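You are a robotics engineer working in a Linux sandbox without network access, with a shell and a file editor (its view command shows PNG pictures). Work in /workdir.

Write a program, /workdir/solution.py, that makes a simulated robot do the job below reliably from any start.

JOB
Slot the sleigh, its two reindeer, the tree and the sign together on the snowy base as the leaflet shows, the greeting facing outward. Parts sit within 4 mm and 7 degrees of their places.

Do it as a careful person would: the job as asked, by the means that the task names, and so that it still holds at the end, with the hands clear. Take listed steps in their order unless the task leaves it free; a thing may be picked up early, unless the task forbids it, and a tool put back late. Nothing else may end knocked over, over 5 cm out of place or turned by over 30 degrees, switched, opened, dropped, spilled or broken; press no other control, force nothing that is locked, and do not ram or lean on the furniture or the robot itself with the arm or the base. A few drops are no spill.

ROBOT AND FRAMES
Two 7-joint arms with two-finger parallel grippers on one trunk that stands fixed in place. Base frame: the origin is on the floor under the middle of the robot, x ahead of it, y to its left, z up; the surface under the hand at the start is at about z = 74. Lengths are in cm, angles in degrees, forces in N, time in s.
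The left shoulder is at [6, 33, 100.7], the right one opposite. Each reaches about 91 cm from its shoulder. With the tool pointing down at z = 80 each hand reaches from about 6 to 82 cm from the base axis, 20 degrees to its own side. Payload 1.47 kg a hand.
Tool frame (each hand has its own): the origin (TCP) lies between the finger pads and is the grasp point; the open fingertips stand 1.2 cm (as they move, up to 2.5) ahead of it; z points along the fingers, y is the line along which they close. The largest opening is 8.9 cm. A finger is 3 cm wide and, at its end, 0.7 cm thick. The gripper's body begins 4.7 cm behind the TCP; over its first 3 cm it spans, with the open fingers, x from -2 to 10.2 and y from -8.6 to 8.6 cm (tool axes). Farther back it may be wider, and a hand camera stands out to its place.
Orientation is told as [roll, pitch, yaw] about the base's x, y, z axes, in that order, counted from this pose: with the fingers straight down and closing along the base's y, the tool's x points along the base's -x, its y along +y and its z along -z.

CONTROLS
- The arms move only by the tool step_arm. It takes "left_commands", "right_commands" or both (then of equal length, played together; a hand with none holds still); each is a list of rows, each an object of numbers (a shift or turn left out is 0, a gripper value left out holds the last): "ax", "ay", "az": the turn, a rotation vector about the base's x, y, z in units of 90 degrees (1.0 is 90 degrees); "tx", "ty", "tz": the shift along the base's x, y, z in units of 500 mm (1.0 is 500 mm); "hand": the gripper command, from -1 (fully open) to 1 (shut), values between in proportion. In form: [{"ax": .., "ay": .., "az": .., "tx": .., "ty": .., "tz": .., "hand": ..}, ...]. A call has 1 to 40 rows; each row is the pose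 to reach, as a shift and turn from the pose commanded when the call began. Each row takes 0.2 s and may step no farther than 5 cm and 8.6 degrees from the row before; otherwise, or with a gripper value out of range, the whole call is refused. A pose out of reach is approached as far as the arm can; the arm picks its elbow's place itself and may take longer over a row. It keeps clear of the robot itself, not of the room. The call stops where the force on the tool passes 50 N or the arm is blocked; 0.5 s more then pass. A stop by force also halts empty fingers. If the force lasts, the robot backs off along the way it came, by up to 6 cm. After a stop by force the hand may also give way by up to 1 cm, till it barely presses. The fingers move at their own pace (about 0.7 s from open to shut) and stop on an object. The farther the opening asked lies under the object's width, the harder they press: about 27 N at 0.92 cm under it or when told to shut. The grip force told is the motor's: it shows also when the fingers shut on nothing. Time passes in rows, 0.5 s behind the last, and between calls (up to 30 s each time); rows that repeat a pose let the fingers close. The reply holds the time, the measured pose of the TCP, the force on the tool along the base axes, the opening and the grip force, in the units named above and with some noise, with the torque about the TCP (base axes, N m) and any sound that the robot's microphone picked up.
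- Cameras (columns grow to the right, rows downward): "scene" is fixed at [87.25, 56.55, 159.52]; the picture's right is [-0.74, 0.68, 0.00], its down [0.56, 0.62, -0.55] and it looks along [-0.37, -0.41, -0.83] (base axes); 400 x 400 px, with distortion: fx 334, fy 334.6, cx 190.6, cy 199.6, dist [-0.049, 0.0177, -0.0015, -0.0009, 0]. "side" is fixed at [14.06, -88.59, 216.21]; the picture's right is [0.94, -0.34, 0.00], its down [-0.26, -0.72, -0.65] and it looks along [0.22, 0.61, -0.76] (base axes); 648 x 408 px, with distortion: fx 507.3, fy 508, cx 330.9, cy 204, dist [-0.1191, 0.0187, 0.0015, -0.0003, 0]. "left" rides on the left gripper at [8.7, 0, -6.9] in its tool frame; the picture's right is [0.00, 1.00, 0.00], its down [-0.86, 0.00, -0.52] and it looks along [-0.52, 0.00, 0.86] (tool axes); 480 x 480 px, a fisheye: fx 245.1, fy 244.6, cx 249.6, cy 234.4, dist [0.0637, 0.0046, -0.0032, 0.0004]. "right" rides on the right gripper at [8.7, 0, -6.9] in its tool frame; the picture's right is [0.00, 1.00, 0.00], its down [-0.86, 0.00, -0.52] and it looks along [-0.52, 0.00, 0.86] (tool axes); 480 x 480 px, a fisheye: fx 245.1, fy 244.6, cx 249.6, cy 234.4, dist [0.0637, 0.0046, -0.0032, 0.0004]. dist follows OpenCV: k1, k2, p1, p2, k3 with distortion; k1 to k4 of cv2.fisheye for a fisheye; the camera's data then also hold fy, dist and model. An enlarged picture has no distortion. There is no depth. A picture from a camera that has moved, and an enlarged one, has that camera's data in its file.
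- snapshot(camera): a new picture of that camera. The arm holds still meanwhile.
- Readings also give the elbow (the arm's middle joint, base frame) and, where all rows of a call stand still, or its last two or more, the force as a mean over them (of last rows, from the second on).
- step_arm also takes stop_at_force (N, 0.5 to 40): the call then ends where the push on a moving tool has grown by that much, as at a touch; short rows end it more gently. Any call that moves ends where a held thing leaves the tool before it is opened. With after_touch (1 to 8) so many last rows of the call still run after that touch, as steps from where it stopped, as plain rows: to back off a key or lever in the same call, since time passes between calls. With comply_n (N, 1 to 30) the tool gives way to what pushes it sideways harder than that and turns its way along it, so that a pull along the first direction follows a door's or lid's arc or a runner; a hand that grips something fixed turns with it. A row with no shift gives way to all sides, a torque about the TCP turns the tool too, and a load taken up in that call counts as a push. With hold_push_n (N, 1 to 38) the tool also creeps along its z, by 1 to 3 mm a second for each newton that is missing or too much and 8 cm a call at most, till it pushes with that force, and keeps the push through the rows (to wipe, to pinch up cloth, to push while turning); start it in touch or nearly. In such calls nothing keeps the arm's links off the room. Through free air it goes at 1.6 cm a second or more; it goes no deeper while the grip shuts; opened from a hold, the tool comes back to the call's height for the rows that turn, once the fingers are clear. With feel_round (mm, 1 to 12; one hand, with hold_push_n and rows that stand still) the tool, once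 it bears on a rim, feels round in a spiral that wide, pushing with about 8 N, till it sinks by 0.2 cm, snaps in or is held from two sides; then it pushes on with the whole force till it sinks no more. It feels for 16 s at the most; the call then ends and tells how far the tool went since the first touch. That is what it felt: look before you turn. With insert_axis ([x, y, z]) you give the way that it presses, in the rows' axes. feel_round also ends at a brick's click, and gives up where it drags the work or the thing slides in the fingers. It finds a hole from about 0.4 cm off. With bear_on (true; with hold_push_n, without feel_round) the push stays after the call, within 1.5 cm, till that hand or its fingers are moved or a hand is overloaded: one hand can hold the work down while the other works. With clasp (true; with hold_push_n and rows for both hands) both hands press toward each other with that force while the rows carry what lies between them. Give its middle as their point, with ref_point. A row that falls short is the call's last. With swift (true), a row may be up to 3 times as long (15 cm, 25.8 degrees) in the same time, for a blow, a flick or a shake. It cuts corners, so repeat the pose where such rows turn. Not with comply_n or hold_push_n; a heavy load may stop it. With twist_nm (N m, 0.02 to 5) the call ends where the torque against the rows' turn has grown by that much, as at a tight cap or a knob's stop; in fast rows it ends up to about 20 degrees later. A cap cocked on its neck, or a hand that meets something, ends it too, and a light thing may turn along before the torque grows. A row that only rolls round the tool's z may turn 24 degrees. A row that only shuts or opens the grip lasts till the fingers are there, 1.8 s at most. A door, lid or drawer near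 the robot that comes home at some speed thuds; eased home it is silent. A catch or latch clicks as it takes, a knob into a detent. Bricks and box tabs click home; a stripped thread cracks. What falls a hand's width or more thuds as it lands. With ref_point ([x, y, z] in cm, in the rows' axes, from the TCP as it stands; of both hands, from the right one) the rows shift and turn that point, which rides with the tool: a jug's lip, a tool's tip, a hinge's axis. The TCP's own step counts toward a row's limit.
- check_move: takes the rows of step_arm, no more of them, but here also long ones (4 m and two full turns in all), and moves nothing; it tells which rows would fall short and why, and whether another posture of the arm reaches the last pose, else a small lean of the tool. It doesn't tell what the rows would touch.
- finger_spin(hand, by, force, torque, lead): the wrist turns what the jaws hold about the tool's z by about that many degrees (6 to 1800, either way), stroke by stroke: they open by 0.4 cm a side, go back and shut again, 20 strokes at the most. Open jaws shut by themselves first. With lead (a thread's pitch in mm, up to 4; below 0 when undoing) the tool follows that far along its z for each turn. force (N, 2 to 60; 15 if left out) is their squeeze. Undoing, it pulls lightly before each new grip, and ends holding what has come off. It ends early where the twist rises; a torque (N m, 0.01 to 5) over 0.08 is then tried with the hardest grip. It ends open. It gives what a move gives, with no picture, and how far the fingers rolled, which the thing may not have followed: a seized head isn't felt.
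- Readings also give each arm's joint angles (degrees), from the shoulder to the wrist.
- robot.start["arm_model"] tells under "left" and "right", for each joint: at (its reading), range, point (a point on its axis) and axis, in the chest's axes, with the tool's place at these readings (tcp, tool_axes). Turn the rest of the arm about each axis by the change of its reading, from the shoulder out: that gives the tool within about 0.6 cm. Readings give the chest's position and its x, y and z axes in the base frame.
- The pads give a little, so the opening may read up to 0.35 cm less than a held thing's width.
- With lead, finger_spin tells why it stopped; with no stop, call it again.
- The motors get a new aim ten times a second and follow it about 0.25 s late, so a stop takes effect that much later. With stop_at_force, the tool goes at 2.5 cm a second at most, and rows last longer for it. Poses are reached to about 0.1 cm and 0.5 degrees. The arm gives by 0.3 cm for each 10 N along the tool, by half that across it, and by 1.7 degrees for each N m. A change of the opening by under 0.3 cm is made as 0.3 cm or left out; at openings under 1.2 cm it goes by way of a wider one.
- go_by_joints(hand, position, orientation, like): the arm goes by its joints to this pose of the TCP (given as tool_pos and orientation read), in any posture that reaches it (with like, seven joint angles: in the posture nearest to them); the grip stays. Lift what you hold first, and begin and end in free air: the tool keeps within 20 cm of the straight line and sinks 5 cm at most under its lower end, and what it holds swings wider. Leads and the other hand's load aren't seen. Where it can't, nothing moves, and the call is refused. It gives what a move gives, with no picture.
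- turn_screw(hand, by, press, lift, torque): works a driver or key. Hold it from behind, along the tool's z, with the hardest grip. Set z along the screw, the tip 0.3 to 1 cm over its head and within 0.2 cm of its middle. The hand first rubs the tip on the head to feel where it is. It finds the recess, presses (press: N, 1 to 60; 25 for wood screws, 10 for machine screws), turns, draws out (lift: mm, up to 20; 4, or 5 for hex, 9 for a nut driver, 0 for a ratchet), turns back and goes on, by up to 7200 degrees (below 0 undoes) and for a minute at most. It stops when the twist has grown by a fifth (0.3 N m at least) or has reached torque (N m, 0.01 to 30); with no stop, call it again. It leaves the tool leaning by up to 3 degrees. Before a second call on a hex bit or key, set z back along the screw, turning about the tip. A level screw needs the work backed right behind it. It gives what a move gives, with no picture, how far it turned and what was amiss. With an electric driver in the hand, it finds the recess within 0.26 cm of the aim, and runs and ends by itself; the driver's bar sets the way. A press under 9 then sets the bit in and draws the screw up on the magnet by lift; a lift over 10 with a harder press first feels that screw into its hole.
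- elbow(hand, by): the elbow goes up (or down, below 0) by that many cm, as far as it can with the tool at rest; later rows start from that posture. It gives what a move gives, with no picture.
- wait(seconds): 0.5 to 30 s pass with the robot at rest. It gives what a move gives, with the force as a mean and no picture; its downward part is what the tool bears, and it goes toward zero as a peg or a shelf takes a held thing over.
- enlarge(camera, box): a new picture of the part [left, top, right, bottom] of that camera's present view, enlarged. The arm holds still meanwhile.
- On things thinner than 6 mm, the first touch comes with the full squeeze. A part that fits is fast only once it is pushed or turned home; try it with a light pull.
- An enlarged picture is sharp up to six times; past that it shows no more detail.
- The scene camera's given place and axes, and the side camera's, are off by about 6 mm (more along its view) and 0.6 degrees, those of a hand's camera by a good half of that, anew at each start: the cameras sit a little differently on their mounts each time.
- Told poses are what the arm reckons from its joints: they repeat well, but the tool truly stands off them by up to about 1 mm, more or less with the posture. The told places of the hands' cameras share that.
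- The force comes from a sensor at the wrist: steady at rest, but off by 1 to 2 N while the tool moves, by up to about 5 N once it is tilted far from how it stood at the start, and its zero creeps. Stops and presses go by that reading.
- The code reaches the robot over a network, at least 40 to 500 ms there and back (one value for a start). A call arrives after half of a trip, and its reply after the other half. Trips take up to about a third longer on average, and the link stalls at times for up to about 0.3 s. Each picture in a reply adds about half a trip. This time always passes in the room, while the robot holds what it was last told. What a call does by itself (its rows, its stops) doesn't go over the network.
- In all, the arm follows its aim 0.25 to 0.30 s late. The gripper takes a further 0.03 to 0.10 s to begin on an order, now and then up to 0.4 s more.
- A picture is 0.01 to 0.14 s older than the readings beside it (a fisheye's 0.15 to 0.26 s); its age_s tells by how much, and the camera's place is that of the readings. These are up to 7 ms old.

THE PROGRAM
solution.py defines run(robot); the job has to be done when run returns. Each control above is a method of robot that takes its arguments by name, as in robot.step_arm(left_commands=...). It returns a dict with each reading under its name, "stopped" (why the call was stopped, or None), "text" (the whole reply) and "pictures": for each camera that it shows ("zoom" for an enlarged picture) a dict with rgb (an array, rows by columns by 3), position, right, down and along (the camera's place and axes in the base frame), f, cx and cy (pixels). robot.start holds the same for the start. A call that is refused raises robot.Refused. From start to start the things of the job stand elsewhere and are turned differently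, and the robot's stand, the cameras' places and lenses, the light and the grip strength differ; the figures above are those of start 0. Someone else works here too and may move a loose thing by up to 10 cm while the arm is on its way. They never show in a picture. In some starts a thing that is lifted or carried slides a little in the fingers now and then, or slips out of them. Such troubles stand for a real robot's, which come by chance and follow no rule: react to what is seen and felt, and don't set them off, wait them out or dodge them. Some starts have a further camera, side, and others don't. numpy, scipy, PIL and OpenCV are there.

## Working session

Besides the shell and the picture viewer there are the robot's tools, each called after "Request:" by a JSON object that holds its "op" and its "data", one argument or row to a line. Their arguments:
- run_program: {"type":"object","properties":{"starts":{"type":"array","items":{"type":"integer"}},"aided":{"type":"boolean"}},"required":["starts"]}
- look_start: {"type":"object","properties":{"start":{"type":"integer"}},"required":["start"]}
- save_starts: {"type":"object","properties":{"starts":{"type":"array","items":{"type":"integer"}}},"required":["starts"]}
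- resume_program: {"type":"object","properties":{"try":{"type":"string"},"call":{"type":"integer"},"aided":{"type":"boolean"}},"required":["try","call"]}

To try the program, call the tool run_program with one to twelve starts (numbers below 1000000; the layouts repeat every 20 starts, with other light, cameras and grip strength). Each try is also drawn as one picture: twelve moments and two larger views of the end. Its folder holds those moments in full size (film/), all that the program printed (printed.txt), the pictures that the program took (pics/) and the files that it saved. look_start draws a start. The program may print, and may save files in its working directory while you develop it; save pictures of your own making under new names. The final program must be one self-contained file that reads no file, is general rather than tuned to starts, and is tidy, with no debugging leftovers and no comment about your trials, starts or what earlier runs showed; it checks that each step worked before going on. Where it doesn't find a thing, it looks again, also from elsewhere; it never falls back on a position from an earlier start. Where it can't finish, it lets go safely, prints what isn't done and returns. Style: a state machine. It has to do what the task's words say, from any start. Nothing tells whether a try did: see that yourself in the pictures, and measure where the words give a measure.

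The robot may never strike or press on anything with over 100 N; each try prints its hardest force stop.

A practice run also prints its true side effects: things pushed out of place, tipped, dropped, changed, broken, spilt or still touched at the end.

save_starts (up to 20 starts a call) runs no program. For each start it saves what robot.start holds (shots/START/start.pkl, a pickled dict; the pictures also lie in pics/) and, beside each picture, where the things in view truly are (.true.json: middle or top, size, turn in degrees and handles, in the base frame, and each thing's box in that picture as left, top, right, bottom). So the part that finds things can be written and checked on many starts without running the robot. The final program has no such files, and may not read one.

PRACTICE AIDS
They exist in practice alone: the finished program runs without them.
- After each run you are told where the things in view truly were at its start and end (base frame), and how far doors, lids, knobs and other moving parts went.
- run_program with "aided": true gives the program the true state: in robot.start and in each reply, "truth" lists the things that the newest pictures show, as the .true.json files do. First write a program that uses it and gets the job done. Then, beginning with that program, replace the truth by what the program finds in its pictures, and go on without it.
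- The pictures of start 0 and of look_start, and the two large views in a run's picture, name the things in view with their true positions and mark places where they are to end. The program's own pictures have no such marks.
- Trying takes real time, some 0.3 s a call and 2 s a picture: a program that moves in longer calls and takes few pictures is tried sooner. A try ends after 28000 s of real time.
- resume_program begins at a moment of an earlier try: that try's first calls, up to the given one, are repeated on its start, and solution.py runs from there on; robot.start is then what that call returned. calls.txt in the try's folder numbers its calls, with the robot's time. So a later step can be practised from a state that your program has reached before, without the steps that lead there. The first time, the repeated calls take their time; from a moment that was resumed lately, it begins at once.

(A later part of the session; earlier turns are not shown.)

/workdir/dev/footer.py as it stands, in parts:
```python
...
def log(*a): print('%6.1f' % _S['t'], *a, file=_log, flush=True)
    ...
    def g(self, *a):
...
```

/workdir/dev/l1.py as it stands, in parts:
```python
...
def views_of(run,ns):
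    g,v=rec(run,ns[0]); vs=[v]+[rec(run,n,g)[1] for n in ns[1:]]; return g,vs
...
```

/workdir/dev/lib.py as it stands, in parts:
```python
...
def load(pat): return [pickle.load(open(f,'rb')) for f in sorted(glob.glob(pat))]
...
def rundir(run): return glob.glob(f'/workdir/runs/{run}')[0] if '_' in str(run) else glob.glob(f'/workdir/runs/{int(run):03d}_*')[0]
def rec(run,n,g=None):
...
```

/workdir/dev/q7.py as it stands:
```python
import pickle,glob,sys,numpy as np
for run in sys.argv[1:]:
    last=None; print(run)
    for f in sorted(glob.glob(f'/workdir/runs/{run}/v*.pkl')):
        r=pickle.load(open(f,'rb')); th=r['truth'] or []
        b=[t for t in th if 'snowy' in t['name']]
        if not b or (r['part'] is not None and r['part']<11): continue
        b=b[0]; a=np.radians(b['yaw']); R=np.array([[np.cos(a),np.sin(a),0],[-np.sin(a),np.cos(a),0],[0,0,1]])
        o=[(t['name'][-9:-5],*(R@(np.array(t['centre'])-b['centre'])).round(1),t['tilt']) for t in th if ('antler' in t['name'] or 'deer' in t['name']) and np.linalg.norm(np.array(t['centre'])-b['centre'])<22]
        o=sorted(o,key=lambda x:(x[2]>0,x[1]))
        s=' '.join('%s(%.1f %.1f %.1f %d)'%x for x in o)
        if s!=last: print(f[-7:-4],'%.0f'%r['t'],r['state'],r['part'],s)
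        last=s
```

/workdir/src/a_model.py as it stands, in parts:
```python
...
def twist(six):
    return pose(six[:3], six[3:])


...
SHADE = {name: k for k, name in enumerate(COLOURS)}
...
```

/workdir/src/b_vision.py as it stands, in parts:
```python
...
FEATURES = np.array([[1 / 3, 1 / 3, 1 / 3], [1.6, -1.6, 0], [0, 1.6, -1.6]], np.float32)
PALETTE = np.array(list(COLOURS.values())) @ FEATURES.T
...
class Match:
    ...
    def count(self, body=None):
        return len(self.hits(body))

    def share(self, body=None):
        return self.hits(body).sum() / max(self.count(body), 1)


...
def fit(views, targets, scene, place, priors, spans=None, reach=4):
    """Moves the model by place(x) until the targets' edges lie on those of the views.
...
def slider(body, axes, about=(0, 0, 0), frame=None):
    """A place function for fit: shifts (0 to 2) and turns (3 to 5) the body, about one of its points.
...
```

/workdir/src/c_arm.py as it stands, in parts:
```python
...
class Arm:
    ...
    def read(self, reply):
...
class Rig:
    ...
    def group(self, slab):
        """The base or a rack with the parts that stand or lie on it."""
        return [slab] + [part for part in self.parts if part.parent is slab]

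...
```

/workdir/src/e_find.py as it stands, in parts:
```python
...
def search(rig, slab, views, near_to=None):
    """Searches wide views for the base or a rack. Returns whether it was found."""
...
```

```bash
cd /workdir/dev; export PYTHONDONTWRITEBYTECODE=1; cat > q8.py <<'Q'
import re,glob,sys,numpy as np,collections
D=collections.defaultdict(list)
for d in sorted(glob.glob('/workdir/runs/01[2-9]_*')+glob.glob('/workdir/runs/02*')):
    try: L=open(d+'/log.txt').read().split('\n')
    except: continue
    st=None
    for l in L:
        m=re.match(r"\s*([\d.]+) ([A-Z_]+) (None|\()",l)
        if m and m.group(2)!='TRUE': st=m.group(2)
        if st in sys.argv and 'fit sits_right' in l:
            x=np.array([float(v) for v in re.search(r'x \[([^\]]*)\]',l).group(1).split()]); n=re.search(r'\] ([a-z ]+) x',l).group(1)
            D[n].append((np.linalg.norm(x[:3]),np.linalg.norm(x[3:]),float(re.search(r'share ([\d.]+)',l).group(1))))
for n,v in D.items():
    v=np.array(v); print(n,len(v),'shift',np.sort(v[:,0])[-8:].round(2),'ang',np.sort(v[:,1])[-5:].round(1),'share',np.sort(v[:,2])[:4])
Q
python q8.py INSPECT; echo; python q8.py CHECK;  python q7.py 020_start35 | cut -c1-200 | tail -22
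```

```text
wall 27 shift [0.07 0.07 0.07 0.08 0.11 0.14 0.16 0.2 ] ang [0.3 0.3 0.3 0.4 0.4] share [0.   0.82 0.83 0.83]
bearer 26 shift [0.1  0.1  0.11 0.12 0.14 0.16 0.17 0.23] ang [2.2 2.5 2.6 2.7 4. ] share [0.82 0.87 0.89 0.9 ]
seat 12 shift [0.09 0.1  0.1  0.11 0.12 0.15 0.23 0.23] ang [3.4 3.7 4.6 4.8 5.1] share [0.81 0.87 0.87 0.88]
backrest 13 shift [0.06 0.07 0.08 0.08 0.1  0.11 0.11 0.19] ang [0.7 0.9 0.9 1.2 1.4] share [0.87 0.89 0.9  0.92]
dashboard 13 shift [0.05 0.05 0.06 0.06 0.08 0.08 0.19 0.21] ang [1.3 1.4 1.9 2.3 2.7] share [0.81 0.85 0.86 0.89]
leg 52 shift [0.1  0.13 0.13 0.18 0.22 0.23 0.27 0.29] ang [2.3 2.3 2.5 2.5 2.9] share [0.85 0.9  0.92 0.94]
body 24 shift [0.06 0.08 0.1  0.15 0.16 0.16 0.22 0.24] ang [0.9 0.9 1.4 2.5 2.5] share [0.83 0.86 0.89 0.89]
antlers 24 shift [0.06 0.06 0.07 0.12 0.17 0.23 0.32 0.37] ang [1.1 1.2 1.4 2.5 2.8] share [0.78 0.8  0.83 0.84]
short tree 14 shift [0.08 0.1  0.1  0.12 0.15 0.16 0.21 0.25] ang [0.8 0.9 0.9 1.  2.3] share [0.   0.8  0.88 0.88]
tall tree 13 shift [0.05 0.06 0.06 0.11 0.11 0.15 0.15 0.21] ang [0.8 0.8 0.8 1.2 3.2] share [0.77 0.81 0.88 0.89]
star 13 shift [0.06 0.07 0.09 0.09 0.11 0.14 0.2  0.26] ang [1.2 1.4 1.5 2.  2.3] share [0.72 0.82 0.92 0.93]
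sign 13 shift [0.04 0.05 0.05 0.06 0.07 0.1  0.1  0.11] ang [1.  1.  1.1 1.1 1.9] share [0.79 0.83 0.92 0.93]

wall 32 shift [0.02 0.02 0.02 0.02 0.03 0.03 0.05 0.14] ang [0.6 0.6 0.6 0.7 2.4] share [0.93 0.94 0.94 0.94]
bearer 24 shift [0.04 0.05 0.05 0.05 0.05 0.05 0.06 0.06] ang [1.4 1.4 1.5 1.7 1.9] share [0.9  0.92 0.92 0.93]
seat 11 shift [0.03 0.04 0.04 0.05 0.06 0.07 0.07 0.1 ] ang [0.9 1.  1.  1.2 1.7] share [0.84 0.89 0.91 0.93]
backrest 12 shift [0.07 0.08 0.08 0.09 0.09 0.09 0.1  0.16] ang [0.5 0.5 0.5 0.6 0.8] share [0.81 0.89 0.9  0.91]
dashboard 13 shift [0.05 0.05 0.05 0.07 0.07 0.1  0.11 0.11] ang [2.2 2.4 2.6 2.7 2.8] share [0.84 0.85 0.85 0.86]
leg 49 shift [0.05 0.05 0.05 0.06 0.06 0.07 0.07 0.12] ang [2.  2.1 2.1 2.6 2.8] share [0.94 0.96 0.96 0.97]
body 22 shift [0.02 0.02 0.03 0.04 0.04 0.04 0.06 0.08] ang [0.6 0.6 0.8 0.8 1. ] share [0.94 0.94 0.95 0.95]
antlers 23 shift [0.04 0.04 0.04 0.04 0.05 0.05 0.06 0.06] ang [0.8 0.8 0.9 0.9 1.4] share [0.85 0.87 0.88 0.88]
short tree 13 shift [0.02 0.02 0.03 0.03 0.04 0.06 0.14 0.17] ang [0.5 0.5 1.9 2.7 2.7] share [0.   0.94 0.95 0.95]
tall tree 12 shift [0.02 0.02 0.02 0.02 0.03 0.03 0.03 0.04] ang [0.7 0.8 1.1 1.2 1.4] share [0.92 0.92 0.92 0.93]
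star 12 shift [0.02 0.02 0.03 0.03 0.04 0.04 0.04 0.05] ang [0.5 0.6 0.7 0.7 0.8] share [0.92 0.95 0.96 0.98]
sign 12 shift [0.03 0.03 0.04 0.05 0.05 0.06 0.07 0.08] ang [0.5 0.7 0.7 0.8 1.1] share [0.97 0.97 0.97 0.97]
145 853 check 14 leg (10.7 -3.1 2.8 90) deer(13.2 -3.0 6.3 90) leg (13.9 -3.0 2.8 90) ler (15.6 -3.1 9.5 90) deer(14.9 3.1 6.3 90)
147 868 approach 15 leg (10.7 -3.1 2.8 90) deer(13.2 -3.0 6.3 90) leg (13.9 -3.0 2.8 90) ler (15.6 -3.1 9.5 90)
148 883 carry 15 leg (10.7 -3.1 2.8 90) deer(13.2 -3.0 6.3 90) leg (13.9 -3.0 2.8 90) ler (15.6 -3.1 9.5 90) deer(14.9 3.1 6.3 90)
149 883 carry 15 leg (10.7 -3.1 2.8 90) deer(13.2 -3.0 6.3 90) leg (13.9 -3.0 2.8 90) ler (15.6 -3.1 9.5 90)
150 887 aim 15 leg (10.7 -3.1 2.8 90) deer(13.2 -3.0 6.3 90) leg (13.9 -3.0 2.8 90) ler (15.6 -3.1 9.5 90) deer(14.9 3.1 6.3 90)
153 897 gauge 15 leg (10.7 -3.0 2.8 90) deer(13.3 -2.9 6.3 90) leg (14.0 -2.9 2.8 90) ler (15.7 -3.0 9.5 90) deer(14.9 3.2 6.3 90)
156 911 approach 16 leg (10.7 -3.0 2.8 90) deer(13.3 -2.9 6.3 90) leg (14.0 -2.9 2.8 90) ler (15.7 -3.0 9.5 90)
160 927 aim 16 leg (10.7 -3.0 2.8 90) deer(13.3 -2.9 6.3 90) leg (14.0 -2.9 2.8 90) ler (15.7 -3.0 9.5 90) deer(14.9 3.2 6.3 90)
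164 974 gauge 16 leg (10.7 -3.0 2.8 90) deer(13.3 -2.9 6.3 90) leg (14.0 -2.9 2.8 90) ler (15.7 -3.0 9.5 90) deer(15.0 3.2 6.3 90)
167 987 check 16 leg (10.7 -3.0 2.8 90) deer(13.3 -2.9 6.3 90) leg (14.0 -2.9 2.8 90) ler (15.7 -3.0 9.5 90)
168 987 check 16 leg (10.7 -3.0 2.8 90) deer(13.3 -2.9 6.3 90) leg (14.0 -2.9 2.8 90) ler (15.7 -3.0 9.5 90) deer(15.0 3.2 6.3 90)
169 1002 approach 17 leg (10.7 -3.0 2.8 90) deer(13.3 -2.9 6.3 90) leg (14.0 -2.9 2.8 90) ler (15.7 -3.0 9.5 90)
177 1036 approach 18 leg (10.7 -3.0 2.8 90) deer(13.3 -2.9 6.3 90) leg (14.0 -2.9 2.8 90) ler (15.7 -3.0 9.5 90) deer(15.0 3.2 6.3 90)
178 1050 carry 18 leg (10.7 -3.0 2.8 90) deer(13.3 -2.9 6.3 90) leg (14.0 -2.9 2.8 90) ler (15.7 -3.0 9.5 90)
180 1054 aim 18 leg (10.7 -3.0 2.8 90) deer(13.3 -2.9 6.3 90) leg (14.0 -2.9 2.8 90) ler (15.7 -3.0 9.5 90) deer(15.0 3.2 6.3 90)
181 1054 aim 18 leg (10.7 -3.0 2.8 90) deer(13.3 -2.9 6.3 90) leg (14.0 -2.9 2.8 90) ler (15.7 -3.0 9.5 90)
191 1119 seek 14 leg (10.7 -3.0 2.8 90) deer(13.3 -2.9 6.3 90) leg (14.0 -2.9 2.8 90) ler (15.7 -3.0 9.5 90) deer(15.0 3.2 6.3 90)
193 1127 seek 14 leg (10.7 -3.0 2.8 90) deer(13.3 -2.9 6.3 90) leg (14.0 -2.9 2.8 90) ler (15.7 -3.0 9.5 90)
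194 1132 seek 14 leg (10.7 -3.0 2.8 90) deer(13.3 -2.9 6.3 90) leg (14.0 -2.9 2.8 90) ler (15.7 -3.0 9.5 90) deer(15.0 3.2 6.3 90)
195 1165 gauge 14 leg (10.7 -3.0 2.8 90) deer(13.3 -2.9 6.3 90) leg (14.0 -2.9 2.8 90) ler (15.7 -3.0 9.5 90) deer(14.7 3.2 6.2 90)
196 1169 check 14 leg (10.7 -3.0 2.8 90) deer(13.3 -2.9 6.3 90) leg (14.0 -2.9 2.8 90) ler (15.7 -3.0 9.5 90) deer(14.7 3.2 6.3 90)
198 1172 inspect None leg (10.7 -3.0 2.8 90) deer(13.3 -2.9 6.3 90) leg (14.0 -2.9 2.8 90) ler (15.7 -3.0 9.5 90)
```

```bash
cd /workdir/dev; export PYTHONDONTWRITEBYTECODE=1; cat > q9.py <<'Q'
import pickle,glob,sys,numpy as np,re
for d in sorted(glob.glob('/workdir/runs/01[67]_*')+glob.glob('/workdir/runs/02*')):
    fs=sorted(glob.glob(d+'/v*.pkl'))[-4:]; out=set()
    for f in fs:
        r=pickle.load(open(f,'rb'))
        out|={(t['tilt'],tuple(t['foot_top_z'])) for t in r['truth'] or [] if t['name'].endswith('seat')}
    L=[l for l in open(d+'/log.txt') if 'fit sits_right' in l and 'seat' in l]
    print(d[-11:],out,[re.search(r'x \[[^\]]*\] sp \[[^\]]*\]',l).group(0) for l in L[-1:]])
Q
python q9.py | cut -c1-220
```

```text
/016_start0 {(0, (79.6, 79.9))} ['x [ 0.11  0.02 -0.03  0.43 -2.79  0.48] sp [0.01 0.01 0.02 0.71 0.53 0.37]']
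016_start27 {(0, (79.6, 79.9))} ['x [ 0.02 -0.03 -0.01  0.88 -0.53  0.71] sp [0.01 0.02 0.02 0.7  0.46 0.33]']
017_start10 {(0, (79.6, 79.9))} ['x [ 0.01 -0.15 -0.17  3.34 -3.5   1.64] sp [0.01 0.01 0.03 0.67 0.51 0.27]']
017_start20 {(0, (79.6, 79.9))} ['x [-0.11 -0.06 -0.09 -2.22 -1.87 -1.83] sp [0.01 0.01 0.02 0.72 0.49 0.35]']
017_start32 {(0, (79.6, 79.9))} ['x [-0.03 -0.22  0.04 -4.23  2.17  0.26] sp [0.01 0.01 0.02 0.67 0.51 0.25]']
017_start34 {(0, (76.1, 76.4))} []
020_start34 {(0, (79.6, 79.9))} ['x [ 0.03 -0.08 -0.06 -3.83 -1.79 -1.74] sp [0.01 0.01 0.02 0.6  0.37 0.22]']
020_start35 {(0, (79.6, 79.9))} ['x [ 0.   -0.06 -0.03  0.95 -1.13  0.57] sp [0.01 0.01 0.02 0.55 0.4  0.27]']
020_start36 {(0, (79.6, 79.9))} ['x [ 0.03 -0.   -0.07 -3.37 -1.37 -0.42] sp [0.01 0.02 0.02 0.7  0.37 0.28]']
020_start37 {(0, (79.6, 79.9))} ['x [-0.03 -0.07 -0.05 -1.37 -1.54 -0.27] sp [0.01 0.01 0.02 0.61 0.42 0.28]']
```

```bash
cd /workdir/runs; for r in 020_start35 020_start36 020_start37; do echo $r; awk '/AIM \(.short tree/,/CHECK \(.tall tree/' $r/log.txt | grep -E "err|AIM|FEEL|fit aim|fit_slip" | sed -e 's/tilt.*w 0\./w./' -e 's/sp \[.*\] share/share/' | cut -c1-200; done
```

```text
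020_start35
 883.1 AIM ('short tree', 15) #398
 886.7    left 9  [37.02 -6.26 84.04] w.29 F [ 0.5  0.1 -0.3] err [-0.2  0.1 19.1] [-0.1  0.1  0.1] 
 886.7    fit fit_slip [151] short tree x [ 0.06 -0.04 -0.15] share 0.99 217 sup [0.98 0.99 1.  ]
 886.7    fit aim [150] short tree x [-0.03 -0.05  0.07] share 1.00 75 sup [1. 1. 1.]
 890.4    left 13 {'stop_at_force': 6} [37.11 -6.33 82.89] w.29 F [-0.3 -0.4 -0.4] err [ 0.2 -0.   7.1] [-0.2 -0.   0.1] ['stopped in row 10 (left hand): FORCE; the commanded pose now lies on t']
 890.4    fit fit_slip [152] short tree x [ 0.05 -0.03 -0.26] share 0.98 204 sup [0.98 0.99 0.99]
 890.4 FEEL ('short tree', 15) #403
 895.5    left 2 {'feel_round': 3} [36.91 -6.4  82.1 ] w.29 F [0.9 0.7 0.4] err [ 1.2 -0.4 -0.8] [-1.   0.7 -0.3] ['the left tool went since the first touch: [-0.2, 0.0, -0.8]', 'stopped in row 2 (lef
 897.1    left 4 {'stop_at_force': 6} [36.98 -6.34 82.19] w.29 F [ 1.   1.8 -1.5] err [-0.8 -0.2  0.1] [0.1 0.2 0.2] 
 897.1    fit fit_slip [153] short tree x [-0.15 -0.03 -0.18] share 0.98 186 sup [0.98 0.98 0.97]
 924.3    fit fit_slip [158] tall tree x [-0.15  0.2  -0.43] share 0.89 304 sup [0.88 0.86 0.8 ]
 924.3 AIM ('tall tree', 16) #420
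 927.1    left 5  [36.88 -6.5  94.88] w.29 F [ 0.1  0.  -0.5] err [ 0.1 -0.3 86.3] [-0.  -0.1 -0.2] 
 927.1    fit fit_slip [160] tall tree x [-0.03  0.07  0.17] share 0.91 302 sup [0.89 0.89 0.99]
 927.1    fit aim [159] tall tree x [0.04 0.04 0.05] share 0.96 122 sup [0.96 0.97 0.96]
 927.1    fit aim [159, 160] short tree x [ 0.02 -1.59] share 0.97 530 sup [0.97 0.99]
 931.2    left 32 {'stop_at_force': 6} [36.93 -6.61 92.46] w.29 F [ 0.1  0.  -0.3] err [ 1.5  0.4 62.2] [ 0.  -0.1 -0.1] ['stopped in row 12 (left hand): FORCE; the commanded pose now lies on t']
 931.2    fit fit_slip [161] tall tree x [ 0.06 -0.05 -0.26] share 0.99 271 sup [1.   0.99 1.  ]
 931.2 FEEL ('tall tree', 16) #425
 950.6    left 2 {'feel_round': 3} [37.19 -6.78 89.92] w.32 F [-1.4  0.4  8. ] err [ 3.2  2.2 36.8] [-0.4 -0.1 -1.1] ['the left tool went since the first touch: [0.25, -0.07, -0.04]']
 952.4    left 15 {'stop_at_force': 6} [37.06 -6.74 89.81] w.29 F [-0.9 -0.4 -0.8] err [ 0.9 -1.1 35.7] [-0.1  0.   0.9] ['stopped in row 5 (left hand): FORCE; the commanded pose now lies on th']
 952.4    fit fit_slip [162] tall tree x [-0.25 -0.08 -2.82] share 0.95 189 sup [0.97 0.94 0.94]
 954.5    left 15 {'stop_at_force': 6} [37.12 -6.65 89.66] w.32 F [-1.2 -0.2  0.6] err [ 0.2 -0.5 34.9] [-0.1  0.1  0. ] ['stopped in row 5 (left hand): FORCE; the commanded pose now lies on th']
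 954.5    fit fit_slip [163] tall tree x [ 0.04 -0.1   0.23] share 0.99 230 sup [1.   0.99 0.99]
 954.5 FEEL ('tall tree', 16) #430
 972.4    left 2 {'feel_round': 3} [36.96 -6.64 89.34] w.32 F [-1.  -0.7  8.4] err [ 0.6 -0.8 31.7] [ 0.6 -0.2  0.6] ['the left tool went since the first touch: [-0.18, 0.1, -0.3]']
 974.1    left 13 {'stop_at_force': 6} [37.03 -6.7  89.29] w.29 F [ 0.2 -2.3 -0.2] err [ 1.3  0.2 31.2] [-0.1 -0.2 -0.2] ['stopped in row 5 (left hand): FORCE; the commanded pose now lies on th']
 974.1    fit fit_slip [164] tall tree x [-0.15 -0.47 -5.02] share 0.95 176 sup [0.98 0.95 0.97]
 977.6    left 14 {'stop_at_force': 6} [36.91 -6.11 86.37] w.29 F [ 0.2 -0.7  0.7] err [-3.1 -1.   6.5] [-0.2  0.5 -0.1] ['stopped in row 12 (left hand): FORCE; the commanded pose now lies on t']
 977.6    fit fit_slip [165] tall tree x [0.03 0.09 0.56] share 0.95 168 sup [0.95 0.96 0.95]
 977.6 FEEL ('tall tree', 16) #435
 981.6    left 2 {'feel_round': 5} [36.88 -6.1  85.77] w.29 F [ 0.3 -0.3  1.2] err [-3.9 -1.2  0.5] [-0.1  0.9  0.1] ['the left tool went since the first touch: [-0.08, 0.08, -0.54]', 'stopped in row 
 983.1    left 4 {'stop_at_force': 6} [36.96 -6.29 85.79] w.29 F [-0.8  2.3  0.8] err [-1.4  0.1  0.7] [0.  0.6 0.1] 
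 983.1    fit fit_slip [166] tall tree x [ 0.04 -0.01  1.06] share 0.98 145 sup [0.97 1.   0.95]
020_start36
 679.2 AIM ('short tree', 15) #346
 682.8    left 9  [36.95 22.25 83.81] w.27 F [0.3 0.2 0.2] err [-0.1 -0.2 18.2] [-0.   0.1  0.2] 
 682.8    fit fit_slip [142] short tree x [ 0.09 -0.04  0.43] share 0.96 205 sup [0.94 0.97 0.96]
 682.8    fit aim [141] short tree x [ 0.    0.01 -0.01] share 1.00 73 sup [1. 1. 1.]
 686.3    left 12 {'stop_at_force': 6} [36.92 22.29 82.77] w.27 F [ 0.1 -0.3 -0.2] err [-0.4  0.4  7.3] [ 0.  0. -0.] ['stopped in row 9 (left hand): FORCE; the commanded pose now lies on th']
 686.3    fit fit_slip [143] short tree x [ 0.03  0.01 -0.36] share 0.96 200 sup [0.96 0.97 0.97]
 686.3 FEEL ('short tree', 15) #351
 704.6    left 2 {'feel_round': 3} [36.94 22.38 81.92] w.27 F [-1.5 -6.5  7.2] err [ 0.1  0.4 -1.2] [-0.6 -0.7 -0.2] ['the left tool went since the first touch: [-0.03, 0.09, -0.13]']
 706.1    left 4 {'stop_at_force': 6} [36.9  22.38 81.92] w.32 F [ 0.5 -5.   2.5] err [-0.8  0.6 -1.2] [0.4 0.  0.2] 
 706.1    fit fit_slip [144] short tree x [ 0.01 -0.11  0.03] share 0.94 178 sup [0.94 0.96 0.94]
 733.8    fit fit_slip [149] tall tree x [-0.01  0.   -0.29] share 0.99 326 sup [0.99 0.98 0.99]
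 733.8 AIM ('tall tree', 16) #369
 736.6    left 5  [37.08 22.34 94.54] w.27 F [0.2 0.5 0.4] err [-0.1  0.3 85.9] [ 0.2 -0.1  0.1] 
 736.6    fit fit_slip [151] tall tree x [-0.01 -0.03 -0.23] share 0.99 334 sup [0.99 1.   1.  ]
 736.6    fit aim [150] tall tree x [ 0.01 -0.04 -0.04] share 0.98 115 sup [0.98 0.99 0.97]
 736.6    fit aim [150, 151] short tree x [-0.04  0.05] share 0.96 521 sup [0.97 0.98]
 742.8    left 33 {'stop_at_force': 6} [37.09 22.38 89.61] w.27 F [0.  0.  1.2] err [-0.4  0.6 36.4] [ 0.2 -0.1  0.2] ['stopped in row 23 (left hand): FORCE; the commanded pose now lies on t']
 742.8    fit fit_slip [152] tall tree x [-0.01 -0.02 -0.13] share 0.98 241 sup [0.98 1.   0.97]
 742.8 FEEL ('tall tree', 16) #374
 752.8    left 2 {'feel_round': 3} [37.03 22.15 85.97] w.27 F [0.2 0.2 1.2] err [0.5 0.2 0. ] [-0.5  0.6  0.3] ['the left tool went since the first touch: [-0.09, -0.13, -3.6]', 'stopped in row 2 (lef
 754.4    left 4 {'stop_at_force': 6} [36.99 22.16 86.05] w.27 F [ 1.4  1.9 -0.3] err [-1.  -0.3  0.8] [-0.1  0.3  0.3] 
 754.4    fit fit_slip [153] tall tree x [ 0.13  0.04 -0.23] share 0.98 192 sup [0.99 0.99 0.98]
020_start37
 733.3 AIM ('short tree', 15) #369
 736.5    left 9  [35.18 -0.77 83.93] w.29 F [-0.3  0.4 -0.8] err [-0.3  0.1 18.9] [ 0.1  0.  -0.1] ['stops so far: 2']
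 736.5    fit fit_slip [145] short tree x [ 0.07 -0.08  0.04] share 0.98 220 sup [0.98 0.98 0.99]
 736.5    fit aim [144] short tree x [-0.01 -0.06  0.03] share 1.00 74 sup [1. 1. 1.]
 739.8    left 13 {'stop_at_force': 6} [35.14 -0.77 82.73] w.29 F [-0.1  0.3 -0.8] err [0.4 0.2 6.1] [ 0.   0.  -0.1] ['stops so far: 2', 'stopped in row 10 (left hand): FORCE; the commanded pose now 
 739.8    fit fit_slip [146] short tree x [ 0.06 -0.08 -0.08] share 0.98 206 sup [0.98 0.98 0.99]
 739.8 FEEL ('short tree', 15) #374
 743.1    left 2 {'feel_round': 3} [35.11 -0.7  82.05] w.29 F [-0.1  0.  -0.7] err [ 0.9 -0.3 -0.7] [ 0.1 -0.1  0.4] ['the left tool went since the first touch: [-0.05, 0.13, -0.77]', 'stops so far: 2
 744.5    left 4 {'stop_at_force': 6} [35.08 -0.69 82.14] w.29 F [-0.2  0.5 -1. ] err [0.8 0.3 0.2] [ 0.1 -0.1 -0.1] ['stops so far: 2']
 744.5    fit fit_slip [147] short tree x [ 0.08 -0.12 -0.15] share 0.96 195 sup [0.95 0.96 0.96]
 769.0    fit fit_slip [152] tall tree x [ 0.08  0.   -0.11] share 0.80 306 sup [0.89 0.61 0.72]
 769.0 AIM ('tall tree', 16) #391
 771.4    left 5  [35.04 -0.81 94.64] w.29 F [-0.2  0.3 -0.7] err [-0.2  0.1 86. ] [ 0.2  0.1 -0.1] ['stops so far: 2']
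 771.4    fit fit_slip [154] tall tree x [ 0.01  0.04 -0.16] share 0.89 298 sup [0.85 0.83 0.96]
 771.4    fit aim [153] tall tree x [0.02 0.06 0.03] share 1.00 110 sup [1. 1. 1.]
 771.4    fit aim [153, 154] short tree x [0.02 0.07] share 0.99 486 sup [0.99 1.  ]
 777.3    left 33 {'stop_at_force': 6} [35.02 -0.82 89.6 ] w.29 F [-0.2  0.2 -0.7] err [ 0.1  0.3 35.5] [0.3 0.1 0. ] ['stops so far: 2', 'stopped in row 23 (left hand): FORCE; the commanded pose now 
 777.3    fit fit_slip [155] tall tree x [-0.01 -0.01 -0.21] share 1.00 190 sup [1. 1. 1.]
 777.3 FEEL ('tall tree', 16) #396
 797.1    left 2 {'feel_round': 3} [35.25 -0.7  85.95] w.32 F [-2.9 -2.4  8.7] err [ 0.3  1.5 -1. ] [-0.2 -0.8 -0.5] ['the left tool went since the first touch: [0.16, 0.17, -0.12]', 'stops so far: 2'
 798.6    left 4 {'stop_at_force': 6} [35.23 -0.67 85.94] w.32 F [-2.7 -2.4  5.4] err [ 0.  -0.5 -1.1] [-0.  -0.   0.3] ['stops so far: 2']
 798.6    fit fit_slip [156] tall tree x [-0.33  0.05  1.2 ] share 0.94 184 sup [0.94 0.97 0.97]
```

```bash
cd /workdir/dev; export PYTHONDONTWRITEBYTECODE=1; cat > q10.py <<'Q'
import re,glob,sys,numpy as np,collections,pickle
np.set_printoptions(precision=2,suppress=True,linewidth=200)
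D=collections.defaultdict(list)
for d in sorted(glob.glob('/workdir/runs/01[5-8]_*')+glob.glob('/workdir/runs/02*')):
    L=open(d+'/log.txt').read().split('\n'); cur=None; st=None
    for l in L:
        m=re.match(r"\s*([\d.]+) ([A-Z_]+) (None|\('([a-z ]+)', (\d+)\))",l)
        if m and m.group(2)!='TRUE':
            st=m.group(2)
            if st=='AIM': cur=dict(n=m.group(4),k=int(m.group(5)),x=None,F=0,d=d[-11:],shift=None); D[m.group(4)].append(cur)
            if st=='FEEL' and cur: cur['F']+=1
            if st in('RELEASE','LIFT'): cur=None
        if cur and st=='AIM' and 'fit fit_slip' in l and cur['x'] is None:
            cur['x']=[float(v) for v in re.search(r'x \[([^\]]*)\]',l).group(1).split()]; cur['v']=int(re.search(r'\[(\d+)\]',l).group(1)); cur['T']=pickle.load(open(d+'/v%03d.pkl'%cur['v'],'rb')); r=cur['T']; cur['T']=r['arms']['left' if r['side']=='right' else 'right'][0]
        if cur and st=='FEEL' and 'first touch' in l and cur['shift'] is None and cur['x']:
            s=np.array(eval(re.search(r'touch: (\[[^\]]*\])',l).group(1))); cur['shift']=s@cur['T'][:3,:3]
for n,v in D.items():
    v=[c for c in v if c['x']]
    a=np.array([c['x'][0] for c in v if not c['F']]); print(n,'free %d: mean %.3f rms %.3f'%(len(a),a.mean() if len(a) else 0,np.sqrt((a**2).mean()) if len(a) else 0),' caught:',' '.join('%.2f%s'%(c['x'][0],'' if c['shift'] is None else '(%.2f,%.2f)'%tuple(c['shift'][:2])) for c in v if c['F']))
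Q
python q10.py | fold -w 220
```

```text
wall free 24: mean -0.016 rms 0.053  caught: 0.04(0.29,-0.42) 0.11(-0.05,0.14) 0.09(-0.07,0.10) -0.00(-0.32,-0.41)
bearer free 24: mean 0.016 rms 0.030  caught: 
seat free 10: mean 0.021 rms 0.032  caught: -0.00(-0.04,0.03)
backrest free 11: mean -0.007 rms 0.026  caught: 0.02(0.11,0.06)
dashboard free 12: mean -0.043 rms 0.066  caught: 
leg free 41: mean 0.004 rms 0.044  caught: 0.05(-0.17,-0.05) -0.00(-0.05,-0.34) -0.04(-0.10,-0.20) 0.02(-0.90,0.26) 0.00(-0.05,0.30) -0.00(-0.48,0.61) 0.02(-0.11,-0.16)
body free 20: mean 0.016 rms 0.038  caught: -0.08(-0.22,-0.01)
antlers free 22: mean -0.013 rms 0.027  caught: 
short tree free 8: mean 0.021 rms 0.057  caught: 0.06(-0.39,0.17) 0.06(-0.19,-0.00) 0.09(-0.08,-0.05) 0.07(-0.06,-0.12)
tall tree free 3: mean -0.027 rms 0.029  caught: 0.01(0.19,0.01) 0.01(-0.21,0.03) -0.06(0.25,0.08) 0.05(0.06,-0.06) -0.02(-0.10,-0.06) -0.01(-0.21,0.25) -0.03(0.07,-0.25) -0.01(0.15,0.01) 0.01(-0.19,-0.14)
star free 12: mean 0.023 rms 0.037  caught: 
sign free 8: mean 0.024 rms 0.057  caught: 0.09(-0.09,-0.09) 0.12(-0.08,-0.18) 0.07(-0.14,0.04) 0.04(-0.17,-0.08)
```

```bash
cd /workdir/dev; export PYTHONDONTWRITEBYTECODE=1; cat > q11.py <<'Q'
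from l1 import *
import re,collections
R=collections.defaultdict(list)
cols=[(.62,.50,.36),(.72,.62,.48),(.8,.72,.58),(.88,.78,.62)]
for run in sys.argv[1:]:
    for m in re.finditer(r'fit (fit_slip|approach|sits_right) \[([\d, ]+)\] (sign|antlers)',''.join(sorted(set(open(rundir(run)+'/log.txt').readlines())))):
        ns=eval('['+m.group(2)+']'); g,vs=views_of(run,ns); k=vs[0].rec['part']
        if k is None: continue
        p=g.parts[k]; row=[]
        for v in vs:
            told=v.told
            def place(x): v.told=told@twist(x)
            if m.group(1)!='approach': fit([v], g.group(g.base), g.scene, place, (.1, .1, .1, .4, .4, .3), (0, 0, 0, .8, .8, 0))
        L=p.local
        for c in cols:
            PALETTE[SHADE['tan']]=np.array(c)@FEATURES.T; p.local=L
            if m.group(1)=='fit_slip': mt=fit(vs,[p],g.scene,slider(p,(0,2,4),p.middle,p.parent.pose),(1,1,8),(.8,1.2,8))
            elif m.group(1)=='approach': mt=fit(vs,[p],g.scene,slider(p,(0,1)),(.5,.1),(1.5,0))
            else: mt=fit(vs,[p],g.scene,slider(p,range(6),p.middle),(.15,.15,.3,3,3,2))
            row.append((mt.share(),mt.count(),mt.x[0]))
        PALETTE[SHADE['tan']]=np.array(cols[0])@FEATURES.T
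        if row[0][1]>30: R[p.name,m.group(1),vs[0].rec['state']].append(row)
for k,v in sorted(R.items()):
    v=np.array(v); print(k,len(v),'mean',v[...,0].mean(0).round(2),'min',v[...,0].min(0).round(2),'n',v[...,1].mean(0).round(),'x',v[...,2].mean(0).round(2))
Q
(python q11.py 016_start0 016_start27 017_start10 017_start20 > ../tmp/a.txt 2>&1 &) ; python q11.py 017_start32 020_start34 020_start35 020_start36 020_start37 > ../tmp/b.txt 2>&1; sleep 5; cat ../tmp/a.txt ../tmp/b.txt | cut -c1-190
```

```text
('antlers', 'approach', 'approach') 8 mean [0.96 0.96 0.96 0.96] min [0.94 0.95 0.94 0.94] n [195. 226. 225. 226.] x [-0. -0. -0. -0.]
('antlers', 'fit_slip', 'aim') 8 mean [0.9  0.85 0.67 0.62] min [0.81 0.75 0.43 0.36] n [150. 161. 172. 173.] x [-0.02 -0.01 -0.02 -0.02]
('antlers', 'fit_slip', 'carry') 9 mean [0.7  0.58 0.52 0.54] min [0.38 0.31 0.15 0.14] n [153. 164. 178. 176.] x [-0.08 -0.05 -0.05  0.02]
('antlers', 'fit_slip', 'gauge') 8 mean [0.95 0.94 0.72 0.64] min [0.91 0.88 0.47 0.43] n [136. 149. 156. 156.] x [-0.01 -0.01 -0.01 -0.01]
('antlers', 'sits_right', 'check') 8 mean [0.93 0.94 0.89 0.86] min [0.87 0.9  0.85 0.79] n [394. 435. 442. 443.] x [-0.01 -0.01  0.    0.  ]
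('sign', 'approach', 'approach') 4 mean [0.96 0.95 0.94 0.9 ] min [0.86 0.84 0.82 0.68] n [182. 184. 184. 184.] x [0.03 0.03 0.03 0.03]
('sign', 'fit_slip', 'aim') 4 mean [0.68 0.69 0.71 0.75] min [0.49 0.51 0.56 0.65] n [131. 132. 132. 138.] x [0.07 0.07 0.05 0.04]
('sign', 'fit_slip', 'carry') 4 mean [0.91 0.91 0.91 0.93] min [0.73 0.79 0.85 0.85] n [104. 113. 116. 116.] x [0.03 0.05 0.06 0.07]
('sign', 'fit_slip', 'gauge') 5 mean [0.63 0.66 0.7  0.82] min [0.55 0.6  0.63 0.72] n [118. 117. 118. 128.] x [-0.   -0.   -0.01  0.01]
('sign', 'sits_right', 'check') 4 mean [0.99 0.98 0.98 0.95] min [0.98 0.98 0.97 0.9 ] n [310. 310. 310. 323.] x [0.01 0.01 0.02 0.02]
('antlers', 'approach', 'approach') 10 mean [0.97 0.97 0.97 0.97] min [0.95 0.95 0.95 0.96] n [198. 228. 228. 228.] x [0.01 0.01 0.01 0.01]
('antlers', 'fit_slip', 'aim') 10 mean [0.92 0.88 0.65 0.61] min [0.82 0.8  0.52 0.48] n [141. 152. 160. 164.] x [-0.   -0.01 -0.    0.  ]
('antlers', 'fit_slip', 'carry') 10 mean [0.91 0.8  0.49 0.48] min [0.84 0.48 0.2  0.2 ] n [143. 157. 168. 170.] x [ 0.   -0.    0.01 -0.01]
('antlers', 'fit_slip', 'gauge') 11 mean [0.88 0.84 0.67 0.63] min [0.7  0.66 0.5  0.4 ] n [130. 140. 146. 147.] x [-0.01 -0.01 -0.02 -0.02]
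('antlers', 'sits_right', 'check') 11 mean [0.94 0.93 0.87 0.85] min [0.89 0.83 0.75 0.68] n [409. 457. 462. 465.] x [-0.01 -0.   -0.   -0.  ]
('sign', 'approach', 'approach') 5 mean [0.99 0.99 0.99 0.99] min [0.99 0.98 0.97 0.97] n [183. 185. 185. 185.] x [-0.02 -0.02 -0.02 -0.02]
('sign', 'fit_slip', 'aim') 7 mean [0.57 0.58 0.59 0.68] min [0.45 0.47 0.5  0.56] n [129. 128. 129. 135.] x [0.05 0.05 0.05 0.05]
('sign', 'fit_slip', 'carry') 5 mean [0.93 0.92 0.85 0.83] min [0.77 0.83 0.69 0.64] n [123. 135. 144. 144.] x [-0.01 -0.01 -0.03 -0.04]
('sign', 'fit_slip', 'gauge') 9 mean [0.63 0.66 0.67 0.71] min [0.52 0.53 0.55 0.57] n [132. 133. 133. 140.] x [ 0.01  0.01  0.   -0.01]
('sign', 'sits_right', 'check') 5 mean [0.98 0.98 0.97 0.95] min [0.97 0.97 0.93 0.86] n [283. 284. 287. 294.] x [-0.03 -0.03 -0.03 -0.03]
```

```bash
cd /workdir/dev; export PYTHONDONTWRITEBYTECODE=1; sed -i 's/^cols=.*/cols=[(.62,.50,.36),(.5,.38,.25),(.55,.41,.24),(.88,.78,.62),(.99,.86,.68),(1.05,.9,.68)]/' q11.py; (python q11.py 016_start0 016_start27 017_start10 017_start20 > ../tmp/a.txt 2>&1 &) ; python q11.py 017_start32 020_start34 020_start35 020_start36 020_start37 > ../tmp/b.txt 2>&1; sleep 5; cat ../tmp/a.txt ../tmp/b.txt | sed 's/ n \[.*//' | cut -c1-190
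```

```text
('antlers', 'approach', 'approach') 8 mean [0.96 0.86 0.93 0.96 0.96 0.97] min [0.94 0.77 0.91 0.94 0.93 0.94]
('antlers', 'fit_slip', 'aim') 8 mean [0.9  0.84 0.89 0.62 0.57 0.57] min [0.81 0.67 0.75 0.36 0.29 0.29]
('antlers', 'fit_slip', 'carry') 9 mean [0.7  0.68 0.69 0.54 0.54 0.52] min [0.38 0.31 0.28 0.14 0.2  0.19]
('antlers', 'fit_slip', 'gauge') 8 mean [0.95 0.89 0.93 0.64 0.6  0.6 ] min [0.91 0.81 0.88 0.43 0.39 0.36]
('antlers', 'sits_right', 'check') 8 mean [0.93 0.84 0.92 0.86 0.82 0.81] min [0.87 0.78 0.83 0.79 0.76 0.75]
('sign', 'approach', 'approach') 4 mean [0.96 0.97 0.96 0.9  0.87 0.87] min [0.86 0.95 0.89 0.68 0.57 0.54]
('sign', 'fit_slip', 'aim') 4 mean [0.68 0.59 0.66 0.75 0.89 0.93] min [0.49 0.44 0.47 0.65 0.79 0.91]
('sign', 'fit_slip', 'carry') 4 mean [0.91 0.76 0.89 0.93 0.93 0.93] min [0.73 0.21 0.68 0.85 0.85 0.85]
('sign', 'fit_slip', 'gauge') 5 mean [0.63 0.55 0.63 0.82 0.87 0.89] min [0.55 0.46 0.55 0.72 0.81 0.84]
('sign', 'sits_right', 'check') 4 mean [0.99 0.99 0.99 0.95 0.88 0.76] min [0.98 0.98 0.98 0.9  0.82 0.7 ]
('antlers', 'approach', 'approach') 10 mean [0.97 0.88 0.95 0.97 0.97 0.97] min [0.95 0.77 0.91 0.96 0.95 0.96]
('antlers', 'fit_slip', 'aim') 10 mean [0.92 0.86 0.91 0.61 0.56 0.54] min [0.82 0.78 0.79 0.48 0.33 0.33]
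('antlers', 'fit_slip', 'carry') 10 mean [0.91 0.92 0.92 0.48 0.45 0.44] min [0.84 0.83 0.85 0.2  0.23 0.24]
('antlers', 'fit_slip', 'gauge') 11 mean [0.88 0.83 0.89 0.63 0.6  0.59] min [0.7  0.63 0.7  0.4  0.32 0.32]
('antlers', 'sits_right', 'check') 11 mean [0.94 0.89 0.94 0.85 0.81 0.81] min [0.89 0.82 0.91 0.68 0.66 0.65]
('sign', 'approach', 'approach') 5 mean [0.99 0.92 0.95 0.99 0.99 0.99] min [0.99 0.85 0.87 0.97 0.96 0.97]
('sign', 'fit_slip', 'aim') 7 mean [0.57 0.52 0.55 0.68 0.83 0.88] min [0.45 0.4  0.4  0.56 0.72 0.73]
('sign', 'fit_slip', 'carry') 5 mean [0.93 0.93 0.94 0.83 0.82 0.83] min [0.77 0.76 0.79 0.64 0.62 0.6 ]
('sign', 'fit_slip', 'gauge') 9 mean [0.63 0.57 0.63 0.71 0.77 0.83] min [0.52 0.42 0.5  0.57 0.66 0.67]
('sign', 'sits_right', 'check') 5 mean [0.98 0.98 0.98 0.95 0.87 0.81] min [0.97 0.97 0.97 0.86 0.74 0.7 ]
```

```bash
cd /workdir/runs; cat 01[2-9]_*/log.txt 02*/log.txt | grep "fit fit_slip" | grep -v " sign " | awk '{for(i=1;i<=NF;i++) if($i=="share") s=$(i+1); if (s>0.4 && s<0.68) print}' | sed -e 's/sp \[[^]]*\]//' | cut -c15-140 | uniq | head -50
```

```text
fit_slip [101] leg x [-0.25  0.    8.14]  share 0.56 50 sup [0.54 0.58 0.67]
fit_slip [80] leg x [-0.03 -0.08 -2.77]  share 0.63 118 sup [0.63 0.63 0.55]
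fit_slip [80] leg x [-0.03 -0.08 -2.76]  share 0.63 118 sup [0.63 0.63 0.55]
fit_slip [88] leg x [-0.   -0.05 -3.04]  share 0.63 115 sup [0.71 0.53 0.62]
fit_slip [88] leg x [-0.   -0.05 -2.98]  share 0.64 115 sup [0.72 0.53 0.63]
fit_slip [104] leg x [-0.03 -0.09 -2.93]  share 0.56 116 sup [0.6  0.52 0.55]
fit_slip [60] backrest x [-0.06  0.02 -0.28]  share 0.63 108 sup [0.61 0.68 0.64]
fit_slip [60] backrest x [-0.06  0.03 -0.43]  share 0.64 107 sup [0.62 0.68 0.65]
fit_slip [70] seat x [ 0.07 -0.04  0.3 ]  share 0.62 34 sup [0.91 0.52 0.71]
fit_slip [91] leg x [-0.05  0.09 -0.46]  share 0.64 127 sup [0.66 0.59 0.68]
fit_slip [99] leg x [-0.15  0.11 -0.34]  share 0.54 142 sup [0.55 0.46 0.56]
fit_slip [99] leg x [-0.15  0.12 -0.28]  share 0.53 143 sup [0.55 0.46 0.56]
fit_slip [123] leg x [-0.07  0.15 -1.03]  share 0.56 135 sup [0.57 0.51 0.6 ]
fit_slip [174] antlers x [-0.1  -0.   -0.89]  share 0.48 138 sup [0.53 0.39 0.47]
fit_slip [174] antlers x [-0.09 -0.02 -0.67]  share 0.49 138 sup [0.53 0.4  0.49]
fit_slip [55] seat x [-0.05  0.05 -0.41]  share 0.48 44 sup [0.6  0.47 0.61]
```

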